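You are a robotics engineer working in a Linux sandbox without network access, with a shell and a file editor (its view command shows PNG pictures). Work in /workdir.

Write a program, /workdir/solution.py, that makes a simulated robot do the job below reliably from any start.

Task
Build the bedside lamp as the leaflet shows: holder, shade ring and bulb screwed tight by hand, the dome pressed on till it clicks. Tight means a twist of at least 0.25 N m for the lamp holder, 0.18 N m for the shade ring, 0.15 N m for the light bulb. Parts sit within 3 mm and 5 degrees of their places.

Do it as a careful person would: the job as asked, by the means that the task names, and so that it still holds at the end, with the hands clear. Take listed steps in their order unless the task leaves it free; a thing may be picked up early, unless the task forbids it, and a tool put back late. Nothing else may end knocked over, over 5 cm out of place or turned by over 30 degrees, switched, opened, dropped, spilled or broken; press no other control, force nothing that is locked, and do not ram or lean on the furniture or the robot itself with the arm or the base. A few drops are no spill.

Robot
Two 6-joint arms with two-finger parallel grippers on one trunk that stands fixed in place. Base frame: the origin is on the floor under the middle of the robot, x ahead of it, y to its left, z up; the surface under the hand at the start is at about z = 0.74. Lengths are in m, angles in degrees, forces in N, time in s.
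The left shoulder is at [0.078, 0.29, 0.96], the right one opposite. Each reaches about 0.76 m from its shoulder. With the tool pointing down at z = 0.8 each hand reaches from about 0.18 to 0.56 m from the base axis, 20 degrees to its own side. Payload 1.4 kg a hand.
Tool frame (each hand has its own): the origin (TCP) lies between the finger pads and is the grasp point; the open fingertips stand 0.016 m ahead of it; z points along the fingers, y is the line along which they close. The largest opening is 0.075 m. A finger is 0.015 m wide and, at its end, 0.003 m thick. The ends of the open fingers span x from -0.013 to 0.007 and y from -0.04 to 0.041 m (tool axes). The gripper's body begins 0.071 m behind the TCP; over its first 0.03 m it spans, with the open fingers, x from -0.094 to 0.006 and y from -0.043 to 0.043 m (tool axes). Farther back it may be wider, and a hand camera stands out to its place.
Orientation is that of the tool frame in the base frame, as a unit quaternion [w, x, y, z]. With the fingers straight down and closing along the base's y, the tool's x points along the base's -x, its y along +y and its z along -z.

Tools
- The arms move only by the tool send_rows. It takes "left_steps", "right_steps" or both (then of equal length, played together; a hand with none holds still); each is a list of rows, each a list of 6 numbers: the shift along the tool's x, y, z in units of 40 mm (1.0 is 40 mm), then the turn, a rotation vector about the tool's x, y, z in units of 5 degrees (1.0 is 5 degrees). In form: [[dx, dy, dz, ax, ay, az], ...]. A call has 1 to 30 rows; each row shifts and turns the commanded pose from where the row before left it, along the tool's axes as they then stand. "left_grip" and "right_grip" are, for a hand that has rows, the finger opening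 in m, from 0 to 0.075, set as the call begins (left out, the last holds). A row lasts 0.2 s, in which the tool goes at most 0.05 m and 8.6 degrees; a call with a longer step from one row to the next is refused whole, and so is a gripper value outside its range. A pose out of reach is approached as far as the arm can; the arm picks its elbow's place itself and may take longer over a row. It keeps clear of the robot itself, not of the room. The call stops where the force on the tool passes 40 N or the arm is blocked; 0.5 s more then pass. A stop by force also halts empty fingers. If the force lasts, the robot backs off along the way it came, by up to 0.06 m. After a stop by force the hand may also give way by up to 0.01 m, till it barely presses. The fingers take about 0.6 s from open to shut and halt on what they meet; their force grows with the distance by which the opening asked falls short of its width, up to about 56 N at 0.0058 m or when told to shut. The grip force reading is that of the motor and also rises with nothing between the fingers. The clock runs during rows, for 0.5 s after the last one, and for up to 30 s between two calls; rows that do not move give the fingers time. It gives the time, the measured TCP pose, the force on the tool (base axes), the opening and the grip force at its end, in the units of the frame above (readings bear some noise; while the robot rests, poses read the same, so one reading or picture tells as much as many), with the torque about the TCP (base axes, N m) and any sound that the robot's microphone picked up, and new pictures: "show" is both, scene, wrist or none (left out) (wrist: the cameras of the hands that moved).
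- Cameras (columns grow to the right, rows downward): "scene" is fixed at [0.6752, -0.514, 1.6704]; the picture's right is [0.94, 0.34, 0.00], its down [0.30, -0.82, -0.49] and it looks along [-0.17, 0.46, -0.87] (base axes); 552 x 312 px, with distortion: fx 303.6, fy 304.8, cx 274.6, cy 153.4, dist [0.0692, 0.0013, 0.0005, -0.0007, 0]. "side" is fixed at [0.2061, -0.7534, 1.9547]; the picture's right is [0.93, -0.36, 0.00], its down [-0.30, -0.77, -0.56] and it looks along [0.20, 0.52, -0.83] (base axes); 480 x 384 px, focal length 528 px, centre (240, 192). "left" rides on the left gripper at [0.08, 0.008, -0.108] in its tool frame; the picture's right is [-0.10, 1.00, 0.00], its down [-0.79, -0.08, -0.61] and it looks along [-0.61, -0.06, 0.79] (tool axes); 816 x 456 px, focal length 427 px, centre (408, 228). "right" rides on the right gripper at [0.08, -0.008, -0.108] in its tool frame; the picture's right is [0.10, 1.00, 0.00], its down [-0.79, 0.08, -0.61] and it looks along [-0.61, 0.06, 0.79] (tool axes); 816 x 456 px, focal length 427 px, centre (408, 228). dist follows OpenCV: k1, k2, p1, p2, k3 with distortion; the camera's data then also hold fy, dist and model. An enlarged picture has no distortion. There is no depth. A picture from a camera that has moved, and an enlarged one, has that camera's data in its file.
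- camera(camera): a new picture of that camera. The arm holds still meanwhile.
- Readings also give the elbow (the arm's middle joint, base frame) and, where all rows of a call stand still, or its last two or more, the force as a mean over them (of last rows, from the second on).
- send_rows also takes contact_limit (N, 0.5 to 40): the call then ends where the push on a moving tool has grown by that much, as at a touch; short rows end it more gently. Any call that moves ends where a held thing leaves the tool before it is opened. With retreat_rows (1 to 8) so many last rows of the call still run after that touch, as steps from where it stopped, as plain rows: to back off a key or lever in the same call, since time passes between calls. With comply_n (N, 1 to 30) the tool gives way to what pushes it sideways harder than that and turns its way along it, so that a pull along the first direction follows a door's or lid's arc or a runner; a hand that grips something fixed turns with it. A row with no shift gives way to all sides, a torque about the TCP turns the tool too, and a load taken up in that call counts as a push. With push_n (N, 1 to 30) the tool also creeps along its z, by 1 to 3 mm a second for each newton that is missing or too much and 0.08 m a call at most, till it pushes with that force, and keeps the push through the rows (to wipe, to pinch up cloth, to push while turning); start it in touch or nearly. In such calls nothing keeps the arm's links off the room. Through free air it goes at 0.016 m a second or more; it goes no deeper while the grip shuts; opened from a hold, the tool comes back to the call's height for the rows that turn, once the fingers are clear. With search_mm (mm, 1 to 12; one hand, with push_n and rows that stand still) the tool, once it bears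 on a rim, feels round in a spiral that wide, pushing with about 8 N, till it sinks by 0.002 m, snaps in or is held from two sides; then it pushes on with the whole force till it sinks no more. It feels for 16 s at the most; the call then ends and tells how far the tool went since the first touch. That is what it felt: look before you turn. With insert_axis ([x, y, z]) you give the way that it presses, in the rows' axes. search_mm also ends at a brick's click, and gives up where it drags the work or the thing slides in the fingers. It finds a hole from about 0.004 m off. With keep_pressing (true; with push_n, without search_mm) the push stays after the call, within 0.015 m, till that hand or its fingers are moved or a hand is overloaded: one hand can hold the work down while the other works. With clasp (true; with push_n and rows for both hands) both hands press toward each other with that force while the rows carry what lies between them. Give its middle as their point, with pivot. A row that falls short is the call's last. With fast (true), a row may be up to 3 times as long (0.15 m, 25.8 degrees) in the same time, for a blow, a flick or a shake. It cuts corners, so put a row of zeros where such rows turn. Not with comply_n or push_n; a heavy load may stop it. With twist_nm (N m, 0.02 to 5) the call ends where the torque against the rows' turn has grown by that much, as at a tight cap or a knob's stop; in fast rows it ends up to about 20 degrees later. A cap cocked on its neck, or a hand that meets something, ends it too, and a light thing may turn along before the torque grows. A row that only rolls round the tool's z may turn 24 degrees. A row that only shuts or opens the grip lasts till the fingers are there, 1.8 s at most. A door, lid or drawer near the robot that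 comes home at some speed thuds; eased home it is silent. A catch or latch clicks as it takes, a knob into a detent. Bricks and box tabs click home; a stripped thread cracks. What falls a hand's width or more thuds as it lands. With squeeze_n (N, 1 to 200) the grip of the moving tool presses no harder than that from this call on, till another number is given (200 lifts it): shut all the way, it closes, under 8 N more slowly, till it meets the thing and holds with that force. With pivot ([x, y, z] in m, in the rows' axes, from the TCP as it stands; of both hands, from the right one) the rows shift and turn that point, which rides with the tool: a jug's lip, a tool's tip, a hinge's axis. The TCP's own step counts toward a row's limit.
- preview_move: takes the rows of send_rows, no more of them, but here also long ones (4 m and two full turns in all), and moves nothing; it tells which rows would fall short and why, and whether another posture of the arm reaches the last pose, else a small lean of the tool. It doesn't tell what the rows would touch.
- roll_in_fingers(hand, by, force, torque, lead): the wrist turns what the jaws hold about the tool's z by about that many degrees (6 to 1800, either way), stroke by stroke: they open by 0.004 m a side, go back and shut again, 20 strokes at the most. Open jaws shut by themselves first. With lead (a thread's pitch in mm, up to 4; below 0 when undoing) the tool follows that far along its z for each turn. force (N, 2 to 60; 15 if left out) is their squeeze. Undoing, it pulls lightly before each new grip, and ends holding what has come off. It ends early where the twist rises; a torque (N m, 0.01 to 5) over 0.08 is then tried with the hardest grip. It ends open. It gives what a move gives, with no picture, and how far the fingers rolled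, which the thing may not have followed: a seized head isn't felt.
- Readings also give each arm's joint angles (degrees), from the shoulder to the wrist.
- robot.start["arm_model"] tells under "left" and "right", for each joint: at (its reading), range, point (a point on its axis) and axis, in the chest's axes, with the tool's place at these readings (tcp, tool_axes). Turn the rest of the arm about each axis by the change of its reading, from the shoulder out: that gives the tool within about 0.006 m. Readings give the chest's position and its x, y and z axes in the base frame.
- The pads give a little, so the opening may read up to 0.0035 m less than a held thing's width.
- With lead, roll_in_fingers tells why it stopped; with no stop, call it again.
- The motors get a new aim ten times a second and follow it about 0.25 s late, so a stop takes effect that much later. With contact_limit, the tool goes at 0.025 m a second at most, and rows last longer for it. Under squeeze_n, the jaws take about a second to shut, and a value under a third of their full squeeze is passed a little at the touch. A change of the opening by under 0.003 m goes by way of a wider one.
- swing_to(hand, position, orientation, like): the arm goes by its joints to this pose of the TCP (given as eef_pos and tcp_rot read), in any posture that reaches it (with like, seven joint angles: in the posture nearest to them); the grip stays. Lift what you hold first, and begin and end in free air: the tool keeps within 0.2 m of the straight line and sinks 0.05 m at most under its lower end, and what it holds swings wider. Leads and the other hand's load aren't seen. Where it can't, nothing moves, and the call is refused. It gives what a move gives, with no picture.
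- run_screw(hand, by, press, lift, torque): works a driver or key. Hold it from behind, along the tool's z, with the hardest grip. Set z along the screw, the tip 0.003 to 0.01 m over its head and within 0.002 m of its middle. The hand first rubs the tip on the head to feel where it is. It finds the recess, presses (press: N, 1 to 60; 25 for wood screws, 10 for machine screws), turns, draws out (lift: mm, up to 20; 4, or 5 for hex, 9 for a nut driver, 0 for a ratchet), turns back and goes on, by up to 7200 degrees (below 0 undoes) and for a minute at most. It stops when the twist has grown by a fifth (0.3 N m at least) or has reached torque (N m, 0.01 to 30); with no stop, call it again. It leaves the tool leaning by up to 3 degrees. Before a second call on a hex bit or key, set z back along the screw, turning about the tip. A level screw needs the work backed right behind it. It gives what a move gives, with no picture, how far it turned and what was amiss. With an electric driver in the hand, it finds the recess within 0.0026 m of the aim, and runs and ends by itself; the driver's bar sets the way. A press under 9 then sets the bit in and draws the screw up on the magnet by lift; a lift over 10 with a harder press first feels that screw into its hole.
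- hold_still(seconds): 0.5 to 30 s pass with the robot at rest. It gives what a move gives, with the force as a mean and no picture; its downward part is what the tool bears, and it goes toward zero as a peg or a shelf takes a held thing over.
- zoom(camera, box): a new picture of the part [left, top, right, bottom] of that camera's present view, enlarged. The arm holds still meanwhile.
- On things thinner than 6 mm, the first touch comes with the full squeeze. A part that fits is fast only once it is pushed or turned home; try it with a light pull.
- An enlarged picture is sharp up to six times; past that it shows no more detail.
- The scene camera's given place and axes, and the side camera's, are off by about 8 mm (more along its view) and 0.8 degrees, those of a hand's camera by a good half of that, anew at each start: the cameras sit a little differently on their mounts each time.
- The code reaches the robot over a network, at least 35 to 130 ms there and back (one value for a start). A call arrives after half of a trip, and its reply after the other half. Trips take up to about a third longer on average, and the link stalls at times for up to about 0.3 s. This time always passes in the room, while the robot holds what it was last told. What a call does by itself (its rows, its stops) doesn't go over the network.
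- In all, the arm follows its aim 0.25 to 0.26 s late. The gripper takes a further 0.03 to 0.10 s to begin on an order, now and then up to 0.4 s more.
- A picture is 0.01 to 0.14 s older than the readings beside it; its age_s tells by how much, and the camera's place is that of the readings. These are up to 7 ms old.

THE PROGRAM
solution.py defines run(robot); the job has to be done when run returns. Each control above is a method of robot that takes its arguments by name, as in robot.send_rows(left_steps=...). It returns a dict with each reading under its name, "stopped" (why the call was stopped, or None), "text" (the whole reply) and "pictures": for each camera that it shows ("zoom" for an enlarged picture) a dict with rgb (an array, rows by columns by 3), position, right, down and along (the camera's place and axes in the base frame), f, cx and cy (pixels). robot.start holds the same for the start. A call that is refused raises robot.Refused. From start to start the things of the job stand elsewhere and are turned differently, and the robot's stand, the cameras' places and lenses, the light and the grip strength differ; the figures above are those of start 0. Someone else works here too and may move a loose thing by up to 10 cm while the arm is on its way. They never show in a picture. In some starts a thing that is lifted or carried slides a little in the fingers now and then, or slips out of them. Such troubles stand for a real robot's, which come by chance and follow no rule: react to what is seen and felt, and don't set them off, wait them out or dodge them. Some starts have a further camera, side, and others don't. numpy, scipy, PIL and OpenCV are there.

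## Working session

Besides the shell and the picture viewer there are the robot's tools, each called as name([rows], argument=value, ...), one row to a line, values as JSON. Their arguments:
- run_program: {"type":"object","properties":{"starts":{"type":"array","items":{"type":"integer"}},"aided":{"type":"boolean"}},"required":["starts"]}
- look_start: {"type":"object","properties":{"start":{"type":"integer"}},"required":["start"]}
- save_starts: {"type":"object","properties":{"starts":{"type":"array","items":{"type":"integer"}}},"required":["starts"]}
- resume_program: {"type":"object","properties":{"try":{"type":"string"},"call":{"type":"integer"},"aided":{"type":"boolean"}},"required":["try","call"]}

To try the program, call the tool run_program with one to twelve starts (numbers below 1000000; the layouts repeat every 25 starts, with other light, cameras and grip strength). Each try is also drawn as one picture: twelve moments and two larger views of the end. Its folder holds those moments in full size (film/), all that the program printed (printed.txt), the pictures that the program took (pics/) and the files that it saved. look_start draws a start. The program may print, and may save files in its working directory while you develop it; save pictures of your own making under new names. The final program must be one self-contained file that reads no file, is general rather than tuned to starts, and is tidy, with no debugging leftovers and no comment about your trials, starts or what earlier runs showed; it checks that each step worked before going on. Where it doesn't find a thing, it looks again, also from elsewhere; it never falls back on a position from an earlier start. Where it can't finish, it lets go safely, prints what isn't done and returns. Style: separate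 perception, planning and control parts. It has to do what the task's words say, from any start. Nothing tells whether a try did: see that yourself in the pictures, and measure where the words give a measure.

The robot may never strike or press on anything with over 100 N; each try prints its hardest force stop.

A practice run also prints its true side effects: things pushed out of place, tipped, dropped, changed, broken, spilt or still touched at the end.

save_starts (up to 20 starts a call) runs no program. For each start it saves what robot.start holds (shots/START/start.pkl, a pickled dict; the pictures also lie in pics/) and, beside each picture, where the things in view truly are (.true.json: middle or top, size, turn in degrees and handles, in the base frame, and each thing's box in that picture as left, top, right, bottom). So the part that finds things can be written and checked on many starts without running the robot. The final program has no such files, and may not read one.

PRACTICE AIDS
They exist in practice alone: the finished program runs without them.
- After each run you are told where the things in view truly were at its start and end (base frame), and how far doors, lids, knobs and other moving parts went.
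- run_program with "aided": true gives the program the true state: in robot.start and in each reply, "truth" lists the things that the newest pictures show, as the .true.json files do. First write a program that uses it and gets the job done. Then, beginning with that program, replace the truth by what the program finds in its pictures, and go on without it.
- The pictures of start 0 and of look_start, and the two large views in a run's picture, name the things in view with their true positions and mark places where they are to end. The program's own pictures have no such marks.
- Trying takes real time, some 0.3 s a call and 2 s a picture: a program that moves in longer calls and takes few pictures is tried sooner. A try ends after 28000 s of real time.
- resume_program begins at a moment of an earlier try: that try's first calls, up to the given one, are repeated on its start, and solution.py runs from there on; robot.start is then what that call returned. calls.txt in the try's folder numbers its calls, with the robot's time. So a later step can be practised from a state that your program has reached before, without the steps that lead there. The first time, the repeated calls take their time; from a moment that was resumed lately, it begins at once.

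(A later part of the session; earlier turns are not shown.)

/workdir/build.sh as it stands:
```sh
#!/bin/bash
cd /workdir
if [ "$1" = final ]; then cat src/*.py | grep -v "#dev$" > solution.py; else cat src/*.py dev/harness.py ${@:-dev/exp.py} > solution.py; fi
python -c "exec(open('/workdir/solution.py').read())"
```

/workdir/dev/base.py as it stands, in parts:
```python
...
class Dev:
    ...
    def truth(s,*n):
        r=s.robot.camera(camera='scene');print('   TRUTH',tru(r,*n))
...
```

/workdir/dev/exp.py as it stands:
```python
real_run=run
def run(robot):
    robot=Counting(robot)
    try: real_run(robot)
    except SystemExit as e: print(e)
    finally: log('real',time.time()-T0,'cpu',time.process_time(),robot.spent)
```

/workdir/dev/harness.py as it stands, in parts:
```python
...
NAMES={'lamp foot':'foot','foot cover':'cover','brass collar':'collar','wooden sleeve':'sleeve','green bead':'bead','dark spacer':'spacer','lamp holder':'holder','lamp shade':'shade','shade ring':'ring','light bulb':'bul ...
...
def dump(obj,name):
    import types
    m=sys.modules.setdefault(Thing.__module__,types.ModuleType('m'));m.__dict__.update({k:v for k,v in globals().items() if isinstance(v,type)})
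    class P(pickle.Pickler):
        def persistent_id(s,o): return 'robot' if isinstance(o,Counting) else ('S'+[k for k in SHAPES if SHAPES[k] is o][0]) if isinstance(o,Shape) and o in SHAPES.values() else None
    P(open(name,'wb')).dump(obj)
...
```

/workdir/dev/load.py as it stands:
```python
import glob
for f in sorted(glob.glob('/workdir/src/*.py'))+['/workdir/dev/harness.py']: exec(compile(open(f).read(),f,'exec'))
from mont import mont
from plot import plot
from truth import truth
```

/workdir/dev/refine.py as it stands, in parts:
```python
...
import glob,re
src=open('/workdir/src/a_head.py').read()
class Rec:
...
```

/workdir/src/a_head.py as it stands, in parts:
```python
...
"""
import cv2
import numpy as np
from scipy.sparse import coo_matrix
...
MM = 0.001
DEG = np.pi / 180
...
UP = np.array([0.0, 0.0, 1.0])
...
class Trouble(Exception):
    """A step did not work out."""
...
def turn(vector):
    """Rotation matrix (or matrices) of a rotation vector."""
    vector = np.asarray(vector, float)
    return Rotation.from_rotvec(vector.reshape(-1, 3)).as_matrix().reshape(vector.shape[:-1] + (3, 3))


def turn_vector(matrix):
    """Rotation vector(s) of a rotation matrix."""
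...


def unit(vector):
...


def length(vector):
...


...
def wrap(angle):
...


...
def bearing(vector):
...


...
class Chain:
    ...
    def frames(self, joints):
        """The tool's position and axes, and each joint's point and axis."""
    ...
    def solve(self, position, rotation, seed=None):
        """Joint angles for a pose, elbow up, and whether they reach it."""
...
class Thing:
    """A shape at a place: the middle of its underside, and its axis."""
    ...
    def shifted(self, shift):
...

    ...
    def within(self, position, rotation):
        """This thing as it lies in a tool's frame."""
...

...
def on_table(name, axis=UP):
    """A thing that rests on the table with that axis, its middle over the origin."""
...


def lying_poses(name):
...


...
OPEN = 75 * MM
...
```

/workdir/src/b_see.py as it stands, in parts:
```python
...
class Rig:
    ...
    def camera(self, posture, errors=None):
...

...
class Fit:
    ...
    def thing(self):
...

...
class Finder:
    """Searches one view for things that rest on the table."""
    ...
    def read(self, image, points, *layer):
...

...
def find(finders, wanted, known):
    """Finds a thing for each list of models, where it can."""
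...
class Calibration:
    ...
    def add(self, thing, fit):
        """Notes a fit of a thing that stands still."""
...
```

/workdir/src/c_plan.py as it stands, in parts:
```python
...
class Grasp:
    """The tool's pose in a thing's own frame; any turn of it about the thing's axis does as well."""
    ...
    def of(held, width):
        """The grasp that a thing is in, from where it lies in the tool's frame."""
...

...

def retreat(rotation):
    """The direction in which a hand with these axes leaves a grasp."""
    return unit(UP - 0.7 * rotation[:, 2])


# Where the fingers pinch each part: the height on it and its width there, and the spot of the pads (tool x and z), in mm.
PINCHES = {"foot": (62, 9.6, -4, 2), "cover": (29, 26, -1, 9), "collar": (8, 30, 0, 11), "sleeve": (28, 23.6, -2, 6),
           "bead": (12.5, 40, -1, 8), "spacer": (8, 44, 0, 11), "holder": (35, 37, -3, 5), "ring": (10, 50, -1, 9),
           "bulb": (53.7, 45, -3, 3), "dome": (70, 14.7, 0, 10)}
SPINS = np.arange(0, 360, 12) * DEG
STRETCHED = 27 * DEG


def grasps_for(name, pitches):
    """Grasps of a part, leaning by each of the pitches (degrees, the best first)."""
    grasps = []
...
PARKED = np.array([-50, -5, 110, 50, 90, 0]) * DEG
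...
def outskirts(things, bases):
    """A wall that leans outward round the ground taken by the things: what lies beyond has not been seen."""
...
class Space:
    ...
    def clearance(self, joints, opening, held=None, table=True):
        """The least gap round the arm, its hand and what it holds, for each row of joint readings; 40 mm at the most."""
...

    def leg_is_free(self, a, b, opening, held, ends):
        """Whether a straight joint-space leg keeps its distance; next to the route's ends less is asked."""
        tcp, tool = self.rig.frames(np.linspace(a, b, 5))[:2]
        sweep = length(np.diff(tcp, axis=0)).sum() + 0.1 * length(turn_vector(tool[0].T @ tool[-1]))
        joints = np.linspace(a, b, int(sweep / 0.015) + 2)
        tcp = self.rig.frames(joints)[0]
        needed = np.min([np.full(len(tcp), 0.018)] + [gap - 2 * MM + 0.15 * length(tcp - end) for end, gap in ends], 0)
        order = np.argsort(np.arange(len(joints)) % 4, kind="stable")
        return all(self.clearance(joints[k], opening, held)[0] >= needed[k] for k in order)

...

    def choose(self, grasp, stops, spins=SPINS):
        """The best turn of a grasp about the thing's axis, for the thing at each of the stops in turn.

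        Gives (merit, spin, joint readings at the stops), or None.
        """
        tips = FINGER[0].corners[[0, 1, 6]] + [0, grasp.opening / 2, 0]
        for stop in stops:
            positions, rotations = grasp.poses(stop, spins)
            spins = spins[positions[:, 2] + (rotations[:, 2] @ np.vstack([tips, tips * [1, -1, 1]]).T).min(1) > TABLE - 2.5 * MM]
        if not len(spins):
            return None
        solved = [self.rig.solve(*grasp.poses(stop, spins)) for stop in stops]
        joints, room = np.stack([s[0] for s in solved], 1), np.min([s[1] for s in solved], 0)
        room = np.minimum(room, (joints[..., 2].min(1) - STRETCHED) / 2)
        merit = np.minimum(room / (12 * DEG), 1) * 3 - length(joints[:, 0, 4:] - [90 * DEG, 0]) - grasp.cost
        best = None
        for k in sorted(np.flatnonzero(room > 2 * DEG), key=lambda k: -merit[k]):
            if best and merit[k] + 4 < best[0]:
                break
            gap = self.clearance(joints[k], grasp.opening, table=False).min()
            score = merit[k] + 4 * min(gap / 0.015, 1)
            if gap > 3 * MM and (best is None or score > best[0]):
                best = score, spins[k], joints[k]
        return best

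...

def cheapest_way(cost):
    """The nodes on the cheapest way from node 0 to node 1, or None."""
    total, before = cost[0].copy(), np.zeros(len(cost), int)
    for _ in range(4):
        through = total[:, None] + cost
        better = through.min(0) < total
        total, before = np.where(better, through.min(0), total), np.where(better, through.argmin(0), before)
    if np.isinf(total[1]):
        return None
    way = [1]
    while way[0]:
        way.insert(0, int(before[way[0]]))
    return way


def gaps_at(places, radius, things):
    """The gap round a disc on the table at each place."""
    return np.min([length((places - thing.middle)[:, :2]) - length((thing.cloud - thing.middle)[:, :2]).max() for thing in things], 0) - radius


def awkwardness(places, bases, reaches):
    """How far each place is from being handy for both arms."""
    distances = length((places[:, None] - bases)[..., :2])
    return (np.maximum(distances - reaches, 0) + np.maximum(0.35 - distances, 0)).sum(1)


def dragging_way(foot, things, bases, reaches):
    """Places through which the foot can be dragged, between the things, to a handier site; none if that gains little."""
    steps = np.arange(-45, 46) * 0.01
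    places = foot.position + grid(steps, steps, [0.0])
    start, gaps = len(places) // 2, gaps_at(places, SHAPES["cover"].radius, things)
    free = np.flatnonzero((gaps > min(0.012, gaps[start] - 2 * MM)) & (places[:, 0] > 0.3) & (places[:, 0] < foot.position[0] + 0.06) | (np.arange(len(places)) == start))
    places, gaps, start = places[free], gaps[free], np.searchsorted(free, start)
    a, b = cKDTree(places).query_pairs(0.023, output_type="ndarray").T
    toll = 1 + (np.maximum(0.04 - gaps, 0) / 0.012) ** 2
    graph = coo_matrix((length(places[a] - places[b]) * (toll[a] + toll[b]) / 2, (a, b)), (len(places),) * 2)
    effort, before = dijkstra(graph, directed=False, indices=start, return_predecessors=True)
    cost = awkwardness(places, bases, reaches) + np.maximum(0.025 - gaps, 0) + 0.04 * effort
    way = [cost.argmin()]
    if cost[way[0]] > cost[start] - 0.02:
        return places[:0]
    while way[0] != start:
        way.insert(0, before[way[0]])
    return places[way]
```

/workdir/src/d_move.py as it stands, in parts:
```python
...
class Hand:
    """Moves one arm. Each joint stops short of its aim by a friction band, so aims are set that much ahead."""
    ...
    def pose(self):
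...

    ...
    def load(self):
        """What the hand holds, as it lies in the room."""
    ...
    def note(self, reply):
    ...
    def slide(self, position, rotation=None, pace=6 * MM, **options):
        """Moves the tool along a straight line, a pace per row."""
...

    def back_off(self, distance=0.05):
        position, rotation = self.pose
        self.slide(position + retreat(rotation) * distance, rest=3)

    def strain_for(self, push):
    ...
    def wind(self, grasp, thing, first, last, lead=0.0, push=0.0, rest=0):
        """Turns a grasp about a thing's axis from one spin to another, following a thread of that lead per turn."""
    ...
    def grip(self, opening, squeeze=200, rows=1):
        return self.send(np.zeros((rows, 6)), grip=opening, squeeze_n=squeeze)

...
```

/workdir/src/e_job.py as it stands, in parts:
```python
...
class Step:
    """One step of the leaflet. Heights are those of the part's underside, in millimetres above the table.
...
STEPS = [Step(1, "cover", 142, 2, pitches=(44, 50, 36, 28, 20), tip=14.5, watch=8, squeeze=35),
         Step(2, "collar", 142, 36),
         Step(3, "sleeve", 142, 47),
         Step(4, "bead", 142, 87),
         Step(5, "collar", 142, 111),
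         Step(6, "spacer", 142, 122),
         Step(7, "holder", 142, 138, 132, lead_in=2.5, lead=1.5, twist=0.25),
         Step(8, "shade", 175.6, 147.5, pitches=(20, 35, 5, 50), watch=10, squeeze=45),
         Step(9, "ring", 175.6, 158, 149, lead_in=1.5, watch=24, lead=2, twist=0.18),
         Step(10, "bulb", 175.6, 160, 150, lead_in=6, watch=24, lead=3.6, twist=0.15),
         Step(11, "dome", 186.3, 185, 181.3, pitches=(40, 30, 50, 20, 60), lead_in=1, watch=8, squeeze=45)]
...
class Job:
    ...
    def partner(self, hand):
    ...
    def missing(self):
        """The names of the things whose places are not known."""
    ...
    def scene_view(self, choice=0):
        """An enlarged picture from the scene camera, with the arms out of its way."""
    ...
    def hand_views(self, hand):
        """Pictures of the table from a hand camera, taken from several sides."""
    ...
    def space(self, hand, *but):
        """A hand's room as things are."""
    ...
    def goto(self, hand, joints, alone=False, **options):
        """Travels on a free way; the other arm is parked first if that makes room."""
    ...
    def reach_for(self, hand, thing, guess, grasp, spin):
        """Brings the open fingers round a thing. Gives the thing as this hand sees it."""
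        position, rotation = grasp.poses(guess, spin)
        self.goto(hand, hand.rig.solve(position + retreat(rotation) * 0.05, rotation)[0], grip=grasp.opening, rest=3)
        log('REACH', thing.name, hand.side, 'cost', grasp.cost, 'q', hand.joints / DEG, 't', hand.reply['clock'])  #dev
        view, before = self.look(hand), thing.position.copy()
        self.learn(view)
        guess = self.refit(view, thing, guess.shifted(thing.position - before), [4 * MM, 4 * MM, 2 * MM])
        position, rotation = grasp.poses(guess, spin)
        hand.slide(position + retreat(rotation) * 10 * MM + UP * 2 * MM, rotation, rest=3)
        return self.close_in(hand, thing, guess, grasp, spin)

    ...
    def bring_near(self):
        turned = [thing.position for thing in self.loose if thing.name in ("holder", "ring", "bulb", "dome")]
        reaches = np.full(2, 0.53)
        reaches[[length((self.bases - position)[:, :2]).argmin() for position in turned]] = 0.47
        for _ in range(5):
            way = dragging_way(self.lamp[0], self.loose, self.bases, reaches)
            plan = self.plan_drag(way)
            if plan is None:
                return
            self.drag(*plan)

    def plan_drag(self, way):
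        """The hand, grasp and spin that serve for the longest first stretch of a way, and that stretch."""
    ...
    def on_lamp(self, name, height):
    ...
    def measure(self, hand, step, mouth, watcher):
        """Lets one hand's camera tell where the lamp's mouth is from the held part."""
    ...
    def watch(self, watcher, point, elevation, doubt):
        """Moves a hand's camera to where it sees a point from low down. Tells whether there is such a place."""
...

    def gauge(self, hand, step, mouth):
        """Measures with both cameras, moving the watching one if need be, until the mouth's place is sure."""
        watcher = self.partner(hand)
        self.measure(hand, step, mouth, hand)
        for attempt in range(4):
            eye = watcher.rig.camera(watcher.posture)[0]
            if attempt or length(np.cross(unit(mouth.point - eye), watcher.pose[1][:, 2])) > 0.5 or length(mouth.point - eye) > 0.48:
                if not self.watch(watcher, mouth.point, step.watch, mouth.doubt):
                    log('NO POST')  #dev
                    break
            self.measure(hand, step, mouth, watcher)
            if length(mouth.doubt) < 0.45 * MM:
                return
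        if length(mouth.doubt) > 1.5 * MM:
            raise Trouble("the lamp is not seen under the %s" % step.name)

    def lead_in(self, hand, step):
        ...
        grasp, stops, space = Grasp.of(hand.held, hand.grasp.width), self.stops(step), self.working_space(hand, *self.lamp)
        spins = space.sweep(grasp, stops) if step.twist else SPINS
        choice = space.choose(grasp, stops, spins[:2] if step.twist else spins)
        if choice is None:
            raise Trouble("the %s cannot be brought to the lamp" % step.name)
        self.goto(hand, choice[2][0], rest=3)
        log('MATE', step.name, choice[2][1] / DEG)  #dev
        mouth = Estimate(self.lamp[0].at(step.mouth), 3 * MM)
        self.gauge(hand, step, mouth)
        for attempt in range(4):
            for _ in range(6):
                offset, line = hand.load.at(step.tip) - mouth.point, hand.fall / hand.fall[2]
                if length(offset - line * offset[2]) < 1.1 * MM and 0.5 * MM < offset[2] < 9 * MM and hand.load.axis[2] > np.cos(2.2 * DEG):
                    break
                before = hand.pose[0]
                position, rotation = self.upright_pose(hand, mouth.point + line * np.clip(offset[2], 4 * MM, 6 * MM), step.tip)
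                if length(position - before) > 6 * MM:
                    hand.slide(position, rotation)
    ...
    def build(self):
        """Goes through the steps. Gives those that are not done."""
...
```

```bash
cd /workdir; python - <<'E'
import re
def sub(f,a,b,n=1):
    s=open(f).read();assert s.count(a)>=1,(f,a);open(f,'w').write(s.replace(a,b) if n==0 else s.replace(a,b,n))
P='src/c_plan.py';M='src/d_move.py';J='src/e_job.py'
sub(P,'''def retreat(rotation):
    """The direction in which a hand with these axes leaves a grasp."""
    return unit(UP - 0.7 * rotation[:, 2])
''','''def retreat(rotation):
    """The direction in which a hand with these axes leaves a grasp."""
    return unit(UP - 0.7 * rotation[:, 2])


def tipped(rig, position, rotation, angle):
    """A tool's axes, tipped away from the arm's base; that unbends the wrist."""
    return turn(np.cross(UP, unit((rig.base - position) * [1, 1, 0])) * angle) @ rotation


def standoff(rig, position, rotation, distance=0.05):
    """The pose from which a hand comes into a grasp, and to which it leaves."""
    poses = [(position + retreat(rotation) * distance, tipped(rig, position, rotation, tip * DEG)) for tip in (0, 4, 8, 12, -4, 16, -8, 20)]
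    return max(poses, key=lambda pose: min(rig.solve(*pose)[1], 3 * DEG))
''')
s=open(P).read()
a=s.index('    def leg_is_free');b=s.index('    def choose')
s=s[:a]+'''    def leg_is_free(self, a, b, opening, held, ends, margin):
        """Whether a straight joint-space leg keeps a margin; next to the route's ends less is asked."""
        tcp, tool = self.rig.frames(np.linspace(a, b, 5))[:2]
        sweep = length(np.diff(tcp, axis=0)).sum() + 0.1 * length(turn_vector(tool[0].T @ tool[-1]))
        joints = np.linspace(a, b, int(sweep / (0.8 * margin)) + 2)
        tcp = self.rig.frames(joints)[0]
        needed = np.min([np.full(len(tcp), margin)] + [gap - 2 * MM + 8 * margin * length(tcp - end) for end, gap in ends], 0)
        order = np.argsort(np.arange(len(joints)) % 4, kind="stable")
        return all(self.clearance(joints[k], opening, held)[0] >= needed[k] for k in order)

    def waypoints(self, start, goal):
        """Postures above and behind the way, and folded ones."""
        nodes = [np.array([angle, *folded]) for angle in np.linspace(start[0], goal[0], 3)
                 for folded in np.array([[-5, 110, 50, 90, 0], [0, 85, 50, 90, 0]]) * DEG]
        for joints in (start, goal, (start + goal) / 2):
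            tcp, tool = self.rig.frames(joints)[:2]
            back = unit((self.rig.base - tcp) * [1, 1, 0])
            for up, inward, tip in ((0.05, 0, 0), (0.1, 0, 0), (0.05, 0.08, 0), (0.12, 0.1, 0), (0.1, 0.03, 20), (0.17, 0.05, 25), (0.25, 0.1, 40)):
                via, room = self.rig.solve(tcp + UP * up + back * inward, tipped(self.rig, tcp, tool, tip * DEG), joints)
                if room > 3 * DEG:
                    nodes.append(via)
        return nodes

    def route(self, start, goal, opening, held=None):
        """Joint readings to pass through on a free way from start to goal."""
        ends = [(self.rig.frames(q)[0], min(self.clearance(q, opening, held)[0], 0.018)) for q in (start, goal)]
        for margin in (0.018, 0.012, 0.007):
            free = partial(self.leg_is_free, opening=opening, held=held, ends=ends, margin=margin)
            way = cheapest_way([start, goal] + self.waypoints(start, goal), free) or explored_way(start, goal, free, self.rig.chain.limits)
            if way:
                return np.array(way)
        raise Trouble("the %s arm has no free way" % self.rig.side)

'''+s[b:]
a=s.index('def cheapest_way');b=s.index('def gaps_at')
s=s[:a]+'''def cheapest_way(nodes, free):
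    """The postures on the cheapest way of free legs from the first node to the second, or None."""
    cost = length((np.array(nodes)[:, None] - nodes) * [1, 1, 1, 0.6, 0.4, 0.3]) + 0.1
    checked = set()
    while True:
        total, before = dijkstra(cost, indices=0, return_predecessors=True)
        if np.isinf(total[1]):
            return None
        way = [1]
        while way[0]:
            way.insert(0, before[way[0]])
        for a, b in zip(way, way[1:]):
            if (a, b) not in checked and not free(nodes[a], nodes[b]):
                cost[a, b] = np.inf
                break
            checked.add((a, b))
        else:
            return [nodes[k] for k in way[1:]]


def explored_way(start, goal, free, limits):
    """Grows trees of free legs from both ends, at random, till they meet. Gives the postures on the way, or None."""
    dice, trees = np.random.default_rng(0), [[[start]], [[goal]]]
    for attempt in range(240):
        own, other = trees[attempt % 2], trees[1 - attempt % 2]
        branch = own[dice.integers(len(own))]
        node = branch[-1] + dice.normal([0, -4, 0, 2, 0, 0], [10, 10, 12, 12, 8, 12]) * dice.uniform(0.4, 1.5) * DEG
        node = np.clip(node, limits[0] + 4 * DEG, limits[1] - 4 * DEG)
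        if free(branch[-1], node):
            own.append(branch + [node])
            nearest = min(other, key=lambda branch: length(branch[-1] - node))
            if free(node, nearest[-1]):
                return cheapest_way([start, goal] + own[-1][1:] + nearest[1:], free)
    return None


'''+s[b:]
s=s.replace('''def awkwardness(places, bases, reaches):
    """How far each place is from being handy for both arms."""
    distances = length((places[:, None] - bases)[..., :2])
    return (np.maximum(distances - reaches, 0) + np.maximum(0.35 - distances, 0)).sum(1)
''','''def awkwardness(places, bases):
    """How far each place is from being within both arms' reach, and handy for one of them."""
    distances = np.sort(length((places[:, None] - bases)[..., :2]))
    return (np.maximum(distances - [0.45, 0.52], 0) + np.maximum(0.35 - distances, 0)).sum(1)
''').replace('dragging_way(foot, things, bases, reaches)','dragging_way(foot, things, bases)').replace('awkwardness(places, bases, reaches)','awkwardness(places, bases)')
open(P,'w').write(s)
sub('src/a_head.py','import cv2\n','from functools import partial\n\nimport cv2\n')
sub(M,'''    def back_off(self, distance=0.05):
        position, rotation = self.pose
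        self.slide(position + retreat(rotation) * distance, rest=3)
''','''    def back_off(self):
        self.slide(*standoff(self.rig, *self.pose), rest=3)
''')
sub(M,'grip=opening, squeeze_n','grip=min(opening, OPEN), squeeze_n')
sub(J,'''        position, rotation = grasp.poses(guess, spin)
        self.goto(hand, hand.rig.solve(position + retreat(rotation) * 0.05, rotation)[0], grip=grasp.opening, rest=3)
''','''        self.goto(hand, hand.rig.solve(*standoff(hand.rig, *grasp.poses(guess, spin)))[0], grip=grasp.opening, rest=3)
''')
sub(J,'''        turned = [thing.position for thing in self.loose if thing.name in ("holder", "ring", "bulb", "dome")]
        reaches = np.full(2, 0.53)
        reaches[[length((self.bases - position)[:, :2]).argmin() for position in turned]] = 0.47
        for _ in range(5):
            way = dragging_way(self.lamp[0], self.loose, self.bases, reaches)
            plan = self.plan_drag(way)
''','''        for _ in range(5):
            plan = self.plan_drag(dragging_way(self.lamp[0], self.loose, self.bases))
''')
sub(J,'Step(9, "ring", 175.6, 158, 149,','Step(9, "ring", 175.6, 158, 150.5,')
sub(J,'Step(10, "bulb", 175.6, 160, 150,','Step(10, "bulb", 175.6, 163, 150,')
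sub(J,'Step(8, "shade", 175.6, 147.5,','Step(8, "shade", 175.6, 148,')
E
cat > dev/mock.py <<'E'
exec(open('/workdir/dev/load.py').read())
import sys,json
QUIET=[True]
_log=log
def log(*a):
    if not QUIET[0] or str(a[0]).startswith(('DRAG','TROUBLE','NO POST','!!')): _log('   ',*a)
def snap(*a): pass
def short(h): return ''
def TT(*a): return ''
def kd(*a): pass
def on_trouble(job,step,trouble):
    import traceback
    _log('    TROUBLE',step.name,trouble,[f.name+':'+str(f.lineno) for f in traceback.extract_tb(trouble.__traceback__)]);dump(job,'/tmp/mock%d.pkl'%job.s);raise SystemExit
class Counting: 
    Refused=KeyError
    def __init__(s,start): s.start=start
JOB=[None]
def follow(self,path,rest=2,strain=None,**o):
    path=np.atleast_2d(path);job=JOB[0]
    if 'grip' in o: self.opening=o['grip']
    room=np.minimum(path-self.rig.chain.limits[0],self.rig.chain.limits[1]-path).min()
    if room<1.5*DEG: log('!! limit',self.side,job.now,round(room/DEG,1),path[np.minimum(path-self.rig.chain.limits[0],self.rig.chain.limits[1]-path).min(1).argmin()]/DEG)
    if path[:,2].min()<22*DEG: log('!! stretched',self.side,job.now,path[:,2].min()/DEG)
    job.rows+=len(path)+rest+4
    but=[] if self.held is None else job.lamp
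    caller=sys._getframe(1).f_code.co_name
    if caller!='travel':
        gap=job.space(self,*but).clearance(path[::2],self.opening,None,table=False).min()
        if gap<2*MM: log('!! gap',self.side,job.now,caller,sys._getframe(2).f_code.co_name,round(gap*1000,1))
    self.joints=self.aim=path[-1]
def settle(self,position,rotation,*a,**k): self.slide(position,rotation);return 0
def sink(self,depth,push=0): self.slide(self.pose[0]-UP*depth);return True
def grip(self,opening,squeeze=200,rows=1): self.opening=opening
def take(self,hand,thing,grasp,squeeze):
    hand.opening=grasp.width;hand.held,hand.grasp=thing.within(*hand.pose),grasp
def gauge(self,hand,step,mouth):
    watcher=self.partner(hand);eye=watcher.rig.camera(watcher.posture)[0]
    if length(np.cross(unit(mouth.point - eye), watcher.pose[1][:, 2])) > 0.5 or length(mouth.point - eye) > 0.48:
        ray=mouth.point-hand.rig.camera(hand.posture)[0]
        if not self.watch(watcher,mouth.point,step.watch,ray): log('NO POST',step.name)
        else:
            e=mouth.point-watcher.rig.camera(watcher.posture)[0];self.note.append('w%.0f/%.0f'%(length(e)*100,abs(np.sin(bearing(e)-bearing(ray)))*10))
def stroke(self,hand,step,spins,goal,push=0.0):
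    grasp=Grasp.of(hand.held,hand.grasp.width)
    spin = spins[0] + wrap(bearing(np.cross(hand.pose[1][:, 1], UP)) - spins[0])
    hand.wind(grasp,self.lamp[-1].shifted(-UP*1.5*MM),spin,spins[-1],step.lead)
    self.k+=1;self.note.append('%s%d'%(hand.side[0],round((spin-spins[-1])/DEG)));self.lamp[-1]=self.on_lamp(step.name,step.seat)
    return spins[-1],(0.0,0.0,0.15,0.5)[min(self.k,3)]
Hand.follow=follow;Hand.settle=settle;Hand.sink=sink;Hand.grip=grip;Hand.relax=Hand.recount=lambda s:False;Hand.bear_down=lambda s,p:True
Job.take=take;Job.gauge=gauge;Job.stroke=stroke
Job.look=Job.learn=Job.place_lamp=Job.check_grip=lambda s,*a:None
Job.refit=lambda s,view,thing,guess,spread:guess
Job.height_in=lambda s,view,step:step.seat
def free_hands(self,step,keep):
    self.now='free';real_free(self,step,keep)
real_free=Job.free_hands;Job.free_hands=free_hands
_perform=Job.perform
def perform(self,step):
    self.now=step.name;self.k=0;self.note.append(step.name[:3]+':');_perform(self,step)
Job.perform=perform
_pp=Job.plan_pick
def plan_pick(self,things,step):
    r=_pp(self,things,step);self.note.append('%s%.0f'%(r[0].side[0].upper(),np.arccos(-r[3].rotation[2,2])/DEG));return r
Job.plan_pick=plan_pick
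def layout(s):
    T=truth(s);out=[]
    for t in T:
        if t['name'] in NAMES:
            n=NAMES[t['name']]
            if t['tilt']>30:
                m=lying_poses(n)[3];out.append(m.shifted(np.array(t['centre'])*[1,1,0]))
            else: out.append(Thing(n,t['centre'][:2]+[t['foot_top_z'][0]]))
    return out
def mock(s):
    t0=time.time()
    start=pickle.load(open(f'/workdir/shots/{s}/start.pkl','rb'));job=JOB[0]=Job(Counting(start));job.s=s;job.rows=0;job.note=[];job.now='start'
    things=layout(s);job.lamp=[t for t in things if t.name=='foot'];job.loose=[t for t in things if t.name!='foot'];job.wall=outskirts(things,job.bases)
    _log('start',s,job.missing())
    for h in job.hands: h.joints=h.aim=PARKED.copy()
    try:
        job.build();job.free_hands(STEPS[-1],False)
    except SystemExit: pass
    _log('   ',' '.join(job.note),'| R',length((job.bases-job.lamp[0].position)[:,:2])*100,'cpu',round(time.time()-t0),'rows',job.rows)
if __name__=='__main__':
    for s in (map(int,sys.argv[1:]) if len(sys.argv)>1 else range(25)): mock(s)
E
cat > dev/exp_survey.py <<'E'
def run(robot):
    robot=Counting(robot);job=Job(robot)
    scenes=[]
    for choice in (0, 2, 4):
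        scene = job.scene_view(choice)
        job.loose += find([Finder(scene, job.bases)], [[on_table(name)] for name in job.missing()], job.loose)
        if len(job.loose) >= 9: break
    views=[job.hand_views(hand) for hand in job.hands]
    for v in views[0]+views[1]+[scene]: v.image=None
    dump((job,scene,views),'survey.pkl')
E
OMP_NUM_THREADS=1 timeout 500 python dev/mock.py 0 1 2
```

```text
start 0 []
    DRAG left [622. 121. 740.] [432. -39. 740.] 17
    !! gap right cover slide settle 0.2
    !! gap right ring slide settle 2.0
    !! gap right ring wind screw 0.6
    !! gap right ring slide settle 1.2
    cov: R44 w28/10 w33/10 w33/10 w33/10 w33/10 w33/10 w33/10 w28/10 col: L30 w33/10 w33/10 w33/10 w33/10 w33/10 w33/10 w33/10 w33/10 sle: L30 w33/10 w33/10 w33/10 w33/10 w33/10 w33/10 w33/10 w33/10 bea: R30 w33/10 w33/10 w33/10 w33/10 w33/10 w33/10 w33/10 w33/10 col: L30 w33/10 w33/10 w33/10 w33/10 w33/10 w33/10 w33/10 w33/10 spa: L30 w33/10 w33/10 w33/10 w33/10 w33/10 w33/10 w33/10 w33/10 hol: L30 w33/10 w33/10 w33/10 w33/10 w33/10 w33/10 w33/10 w33/10 l126 r168 r66 sha: R29 w39/10 w39/10 w39/10 w39/10 w39/10 w39/10 w39/10 w39/10 rin: R40 w33/8 w39/8 w39/8 w39/8 w39/8 w39/8 w39/8 w39/8 r144 r174 r66 bul: R30 w33/9 w39/9 w33/9 w39/9 w33/9 w39/9 w33/9 w39/9 r126 r150 r66 dom: R40 w28/10 w28/10 w28/10 | R [50.3 45.6] cpu 62 rows 4313
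start 1 []
    DRAG left [592. -75. 740.] [382. 155. 740.] 28
    !! gap left cover slide close_in 1.9
    !! gap left cover slide settle -0.2
    DRAG left [382.1 155.9 740. ] [372.1 115.9 740. ] 4
    !! gap left ring wind screw 1.0
    cov: L44 w28/10 w28/10 w28/10 col: R30 w33/10 w33/10 w33/10 w33/10 w33/10 w33/10 w33/10 w33/10 sle: L30 w33/10 w33/10 w33/10 bea: L30 w33/10 w33/10 w33/10 col: L30 w33/10 w33/10 w33/10 w33/10 spa: L30 w33/10 w33/10 w33/10 hol: R30 w28/10 w33/10 w33/10 w33/10 w33/10 w33/10 w33/10 w33/10 r108 l198 l66 sha: R29 w39/10 w39/10 w39/10 w39/10 w39/10 w39/10 w39/10 w39/10 rin: R30 w33/9 w33/9 w33/9 w33/9 w33/9 w33/9 w33/9 w33/9 r90 l210 l66 bul: R40 w33/9 w33/9 w33/9 w33/9 w33/9 w33/9 w33/9 w33/9 r102 l186 l66 dom: R40 w28/10 w28/10 w28/10 | R [36.3 52.1] cpu 58 rows 4107
start 2 []
    DRAG right [594. -22. 740.] [414. -22. 740.] 11
    !! gap right cover slide close_in 2.0
    !! gap right cover slide settle -0.2
    !! gap right ring slide settle 2.0
    !! gap right ring wind screw 0.6
    !! gap right ring slide settle 1.2
    cov: R44 w28/10 w28/10 w28/10 w28/10 w28/10 w28/10 w28/10 w28/10 col: L30 w33/10 w33/10 w33/10 w33/10 w33/10 w33/10 w33/10 w33/10 sle: L30 w33/10 w33/10 w33/10 w33/10 w33/10 w33/10 w33/10 w33/10 bea: L30 w33/10 w33/10 w33/10 w33/10 w33/10 w33/10 w33/10 w33/10 col: L30 w33/10 w33/10 w33/10 w33/10 w33/10 w33/10 w33/10 w33/10 spa: R30 w33/10 w33/10 w33/10 w33/10 w33/10 w33/10 w33/10 w33/10 hol: R30 w28/8 w33/8 w33/8 w33/8 w33/8 w33/8 w33/8 w33/8 r162 r174 r66 sha: R29 w39/10 w39/10 w39/10 w39/10 w39/10 w39/10 w39/10 w39/10 rin: L30 w39/9 w45/7 w45/7 w45/7 w45/7 w45/7 w45/7 w39/9 l132 r174 r66 bul: R30 w33/9 w33/9 w33/9 w33/9 w33/9 w33/9 w33/9 w33/9 r126 r156 r66 dom: R40 w28/10 w28/10 w28/10 | R [48. 45.] cpu 56 rows 4177
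```

```bash
cd /workdir; python - <<'E'
def sub(f,a,b,n=1):
    s=open(f).read();assert s.count(a)>=1,(f,a);open(f,'w').write(s.replace(a,b) if n==0 else s.replace(a,b,n))
J='src/e_job.py'
sub(J,'''    def gauge(self, hand, step, mouth):
        """Measures with both cameras, moving the watching one if need be, until the mouth's place is sure."""
        watcher = self.partner(hand)
        self.measure(hand, step, mouth, hand)
        for attempt in range(4):
            eye = watcher.rig.camera(watcher.posture)[0]
            if attempt or length(np.cross(unit(mouth.point - eye), watcher.pose[1][:, 2])) > 0.5 or length(mouth.point - eye) > 0.48:
                if not self.watch(watcher, mouth.point, step.watch, mouth.doubt):
                    log('NO POST')  #dev
                    break
''','''    def gauge(self, hand, step, mouth, posted=True):
        """Measures with both cameras, moving the watching one if need be, until the mouth's place is sure."""
        watcher = self.partner(hand)
        self.measure(hand, step, mouth, hand)
        for attempt in range(4):
            if (attempt or not posted) and not self.watch(watcher, mouth.point, step.watch, mouth.doubt):
                log('NO POST')  #dev
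                break
''')
sub(J,'''3 * MM)
        self.gauge(hand, step, mouth)''','''3 * MM)
        self.gauge(hand, step, mouth, posted=False)''')
sub('dev/mock.py','def gauge(self,hand,step,mouth):','def gauge(self,hand,step,mouth,posted=True):')
sub('dev/mock.py','if length(np.cross(unit(mouth.point - eye), watcher.pose[1][:, 2])) > 0.5 or length(mouth.point - eye) > 0.48:','if not posted:')
sub('dev/mock.py',"if gap<2*MM:","if gap<(-1 if job.now in ('cover','ring') else 2)*MM:")
E
./build.sh dev/exp_survey.py; (OMP_NUM_THREADS=1 nice python dev/mock.py $(seq 3 24) > /tmp/mock.txt 2>&1 &)
```

```text
(no output)
```

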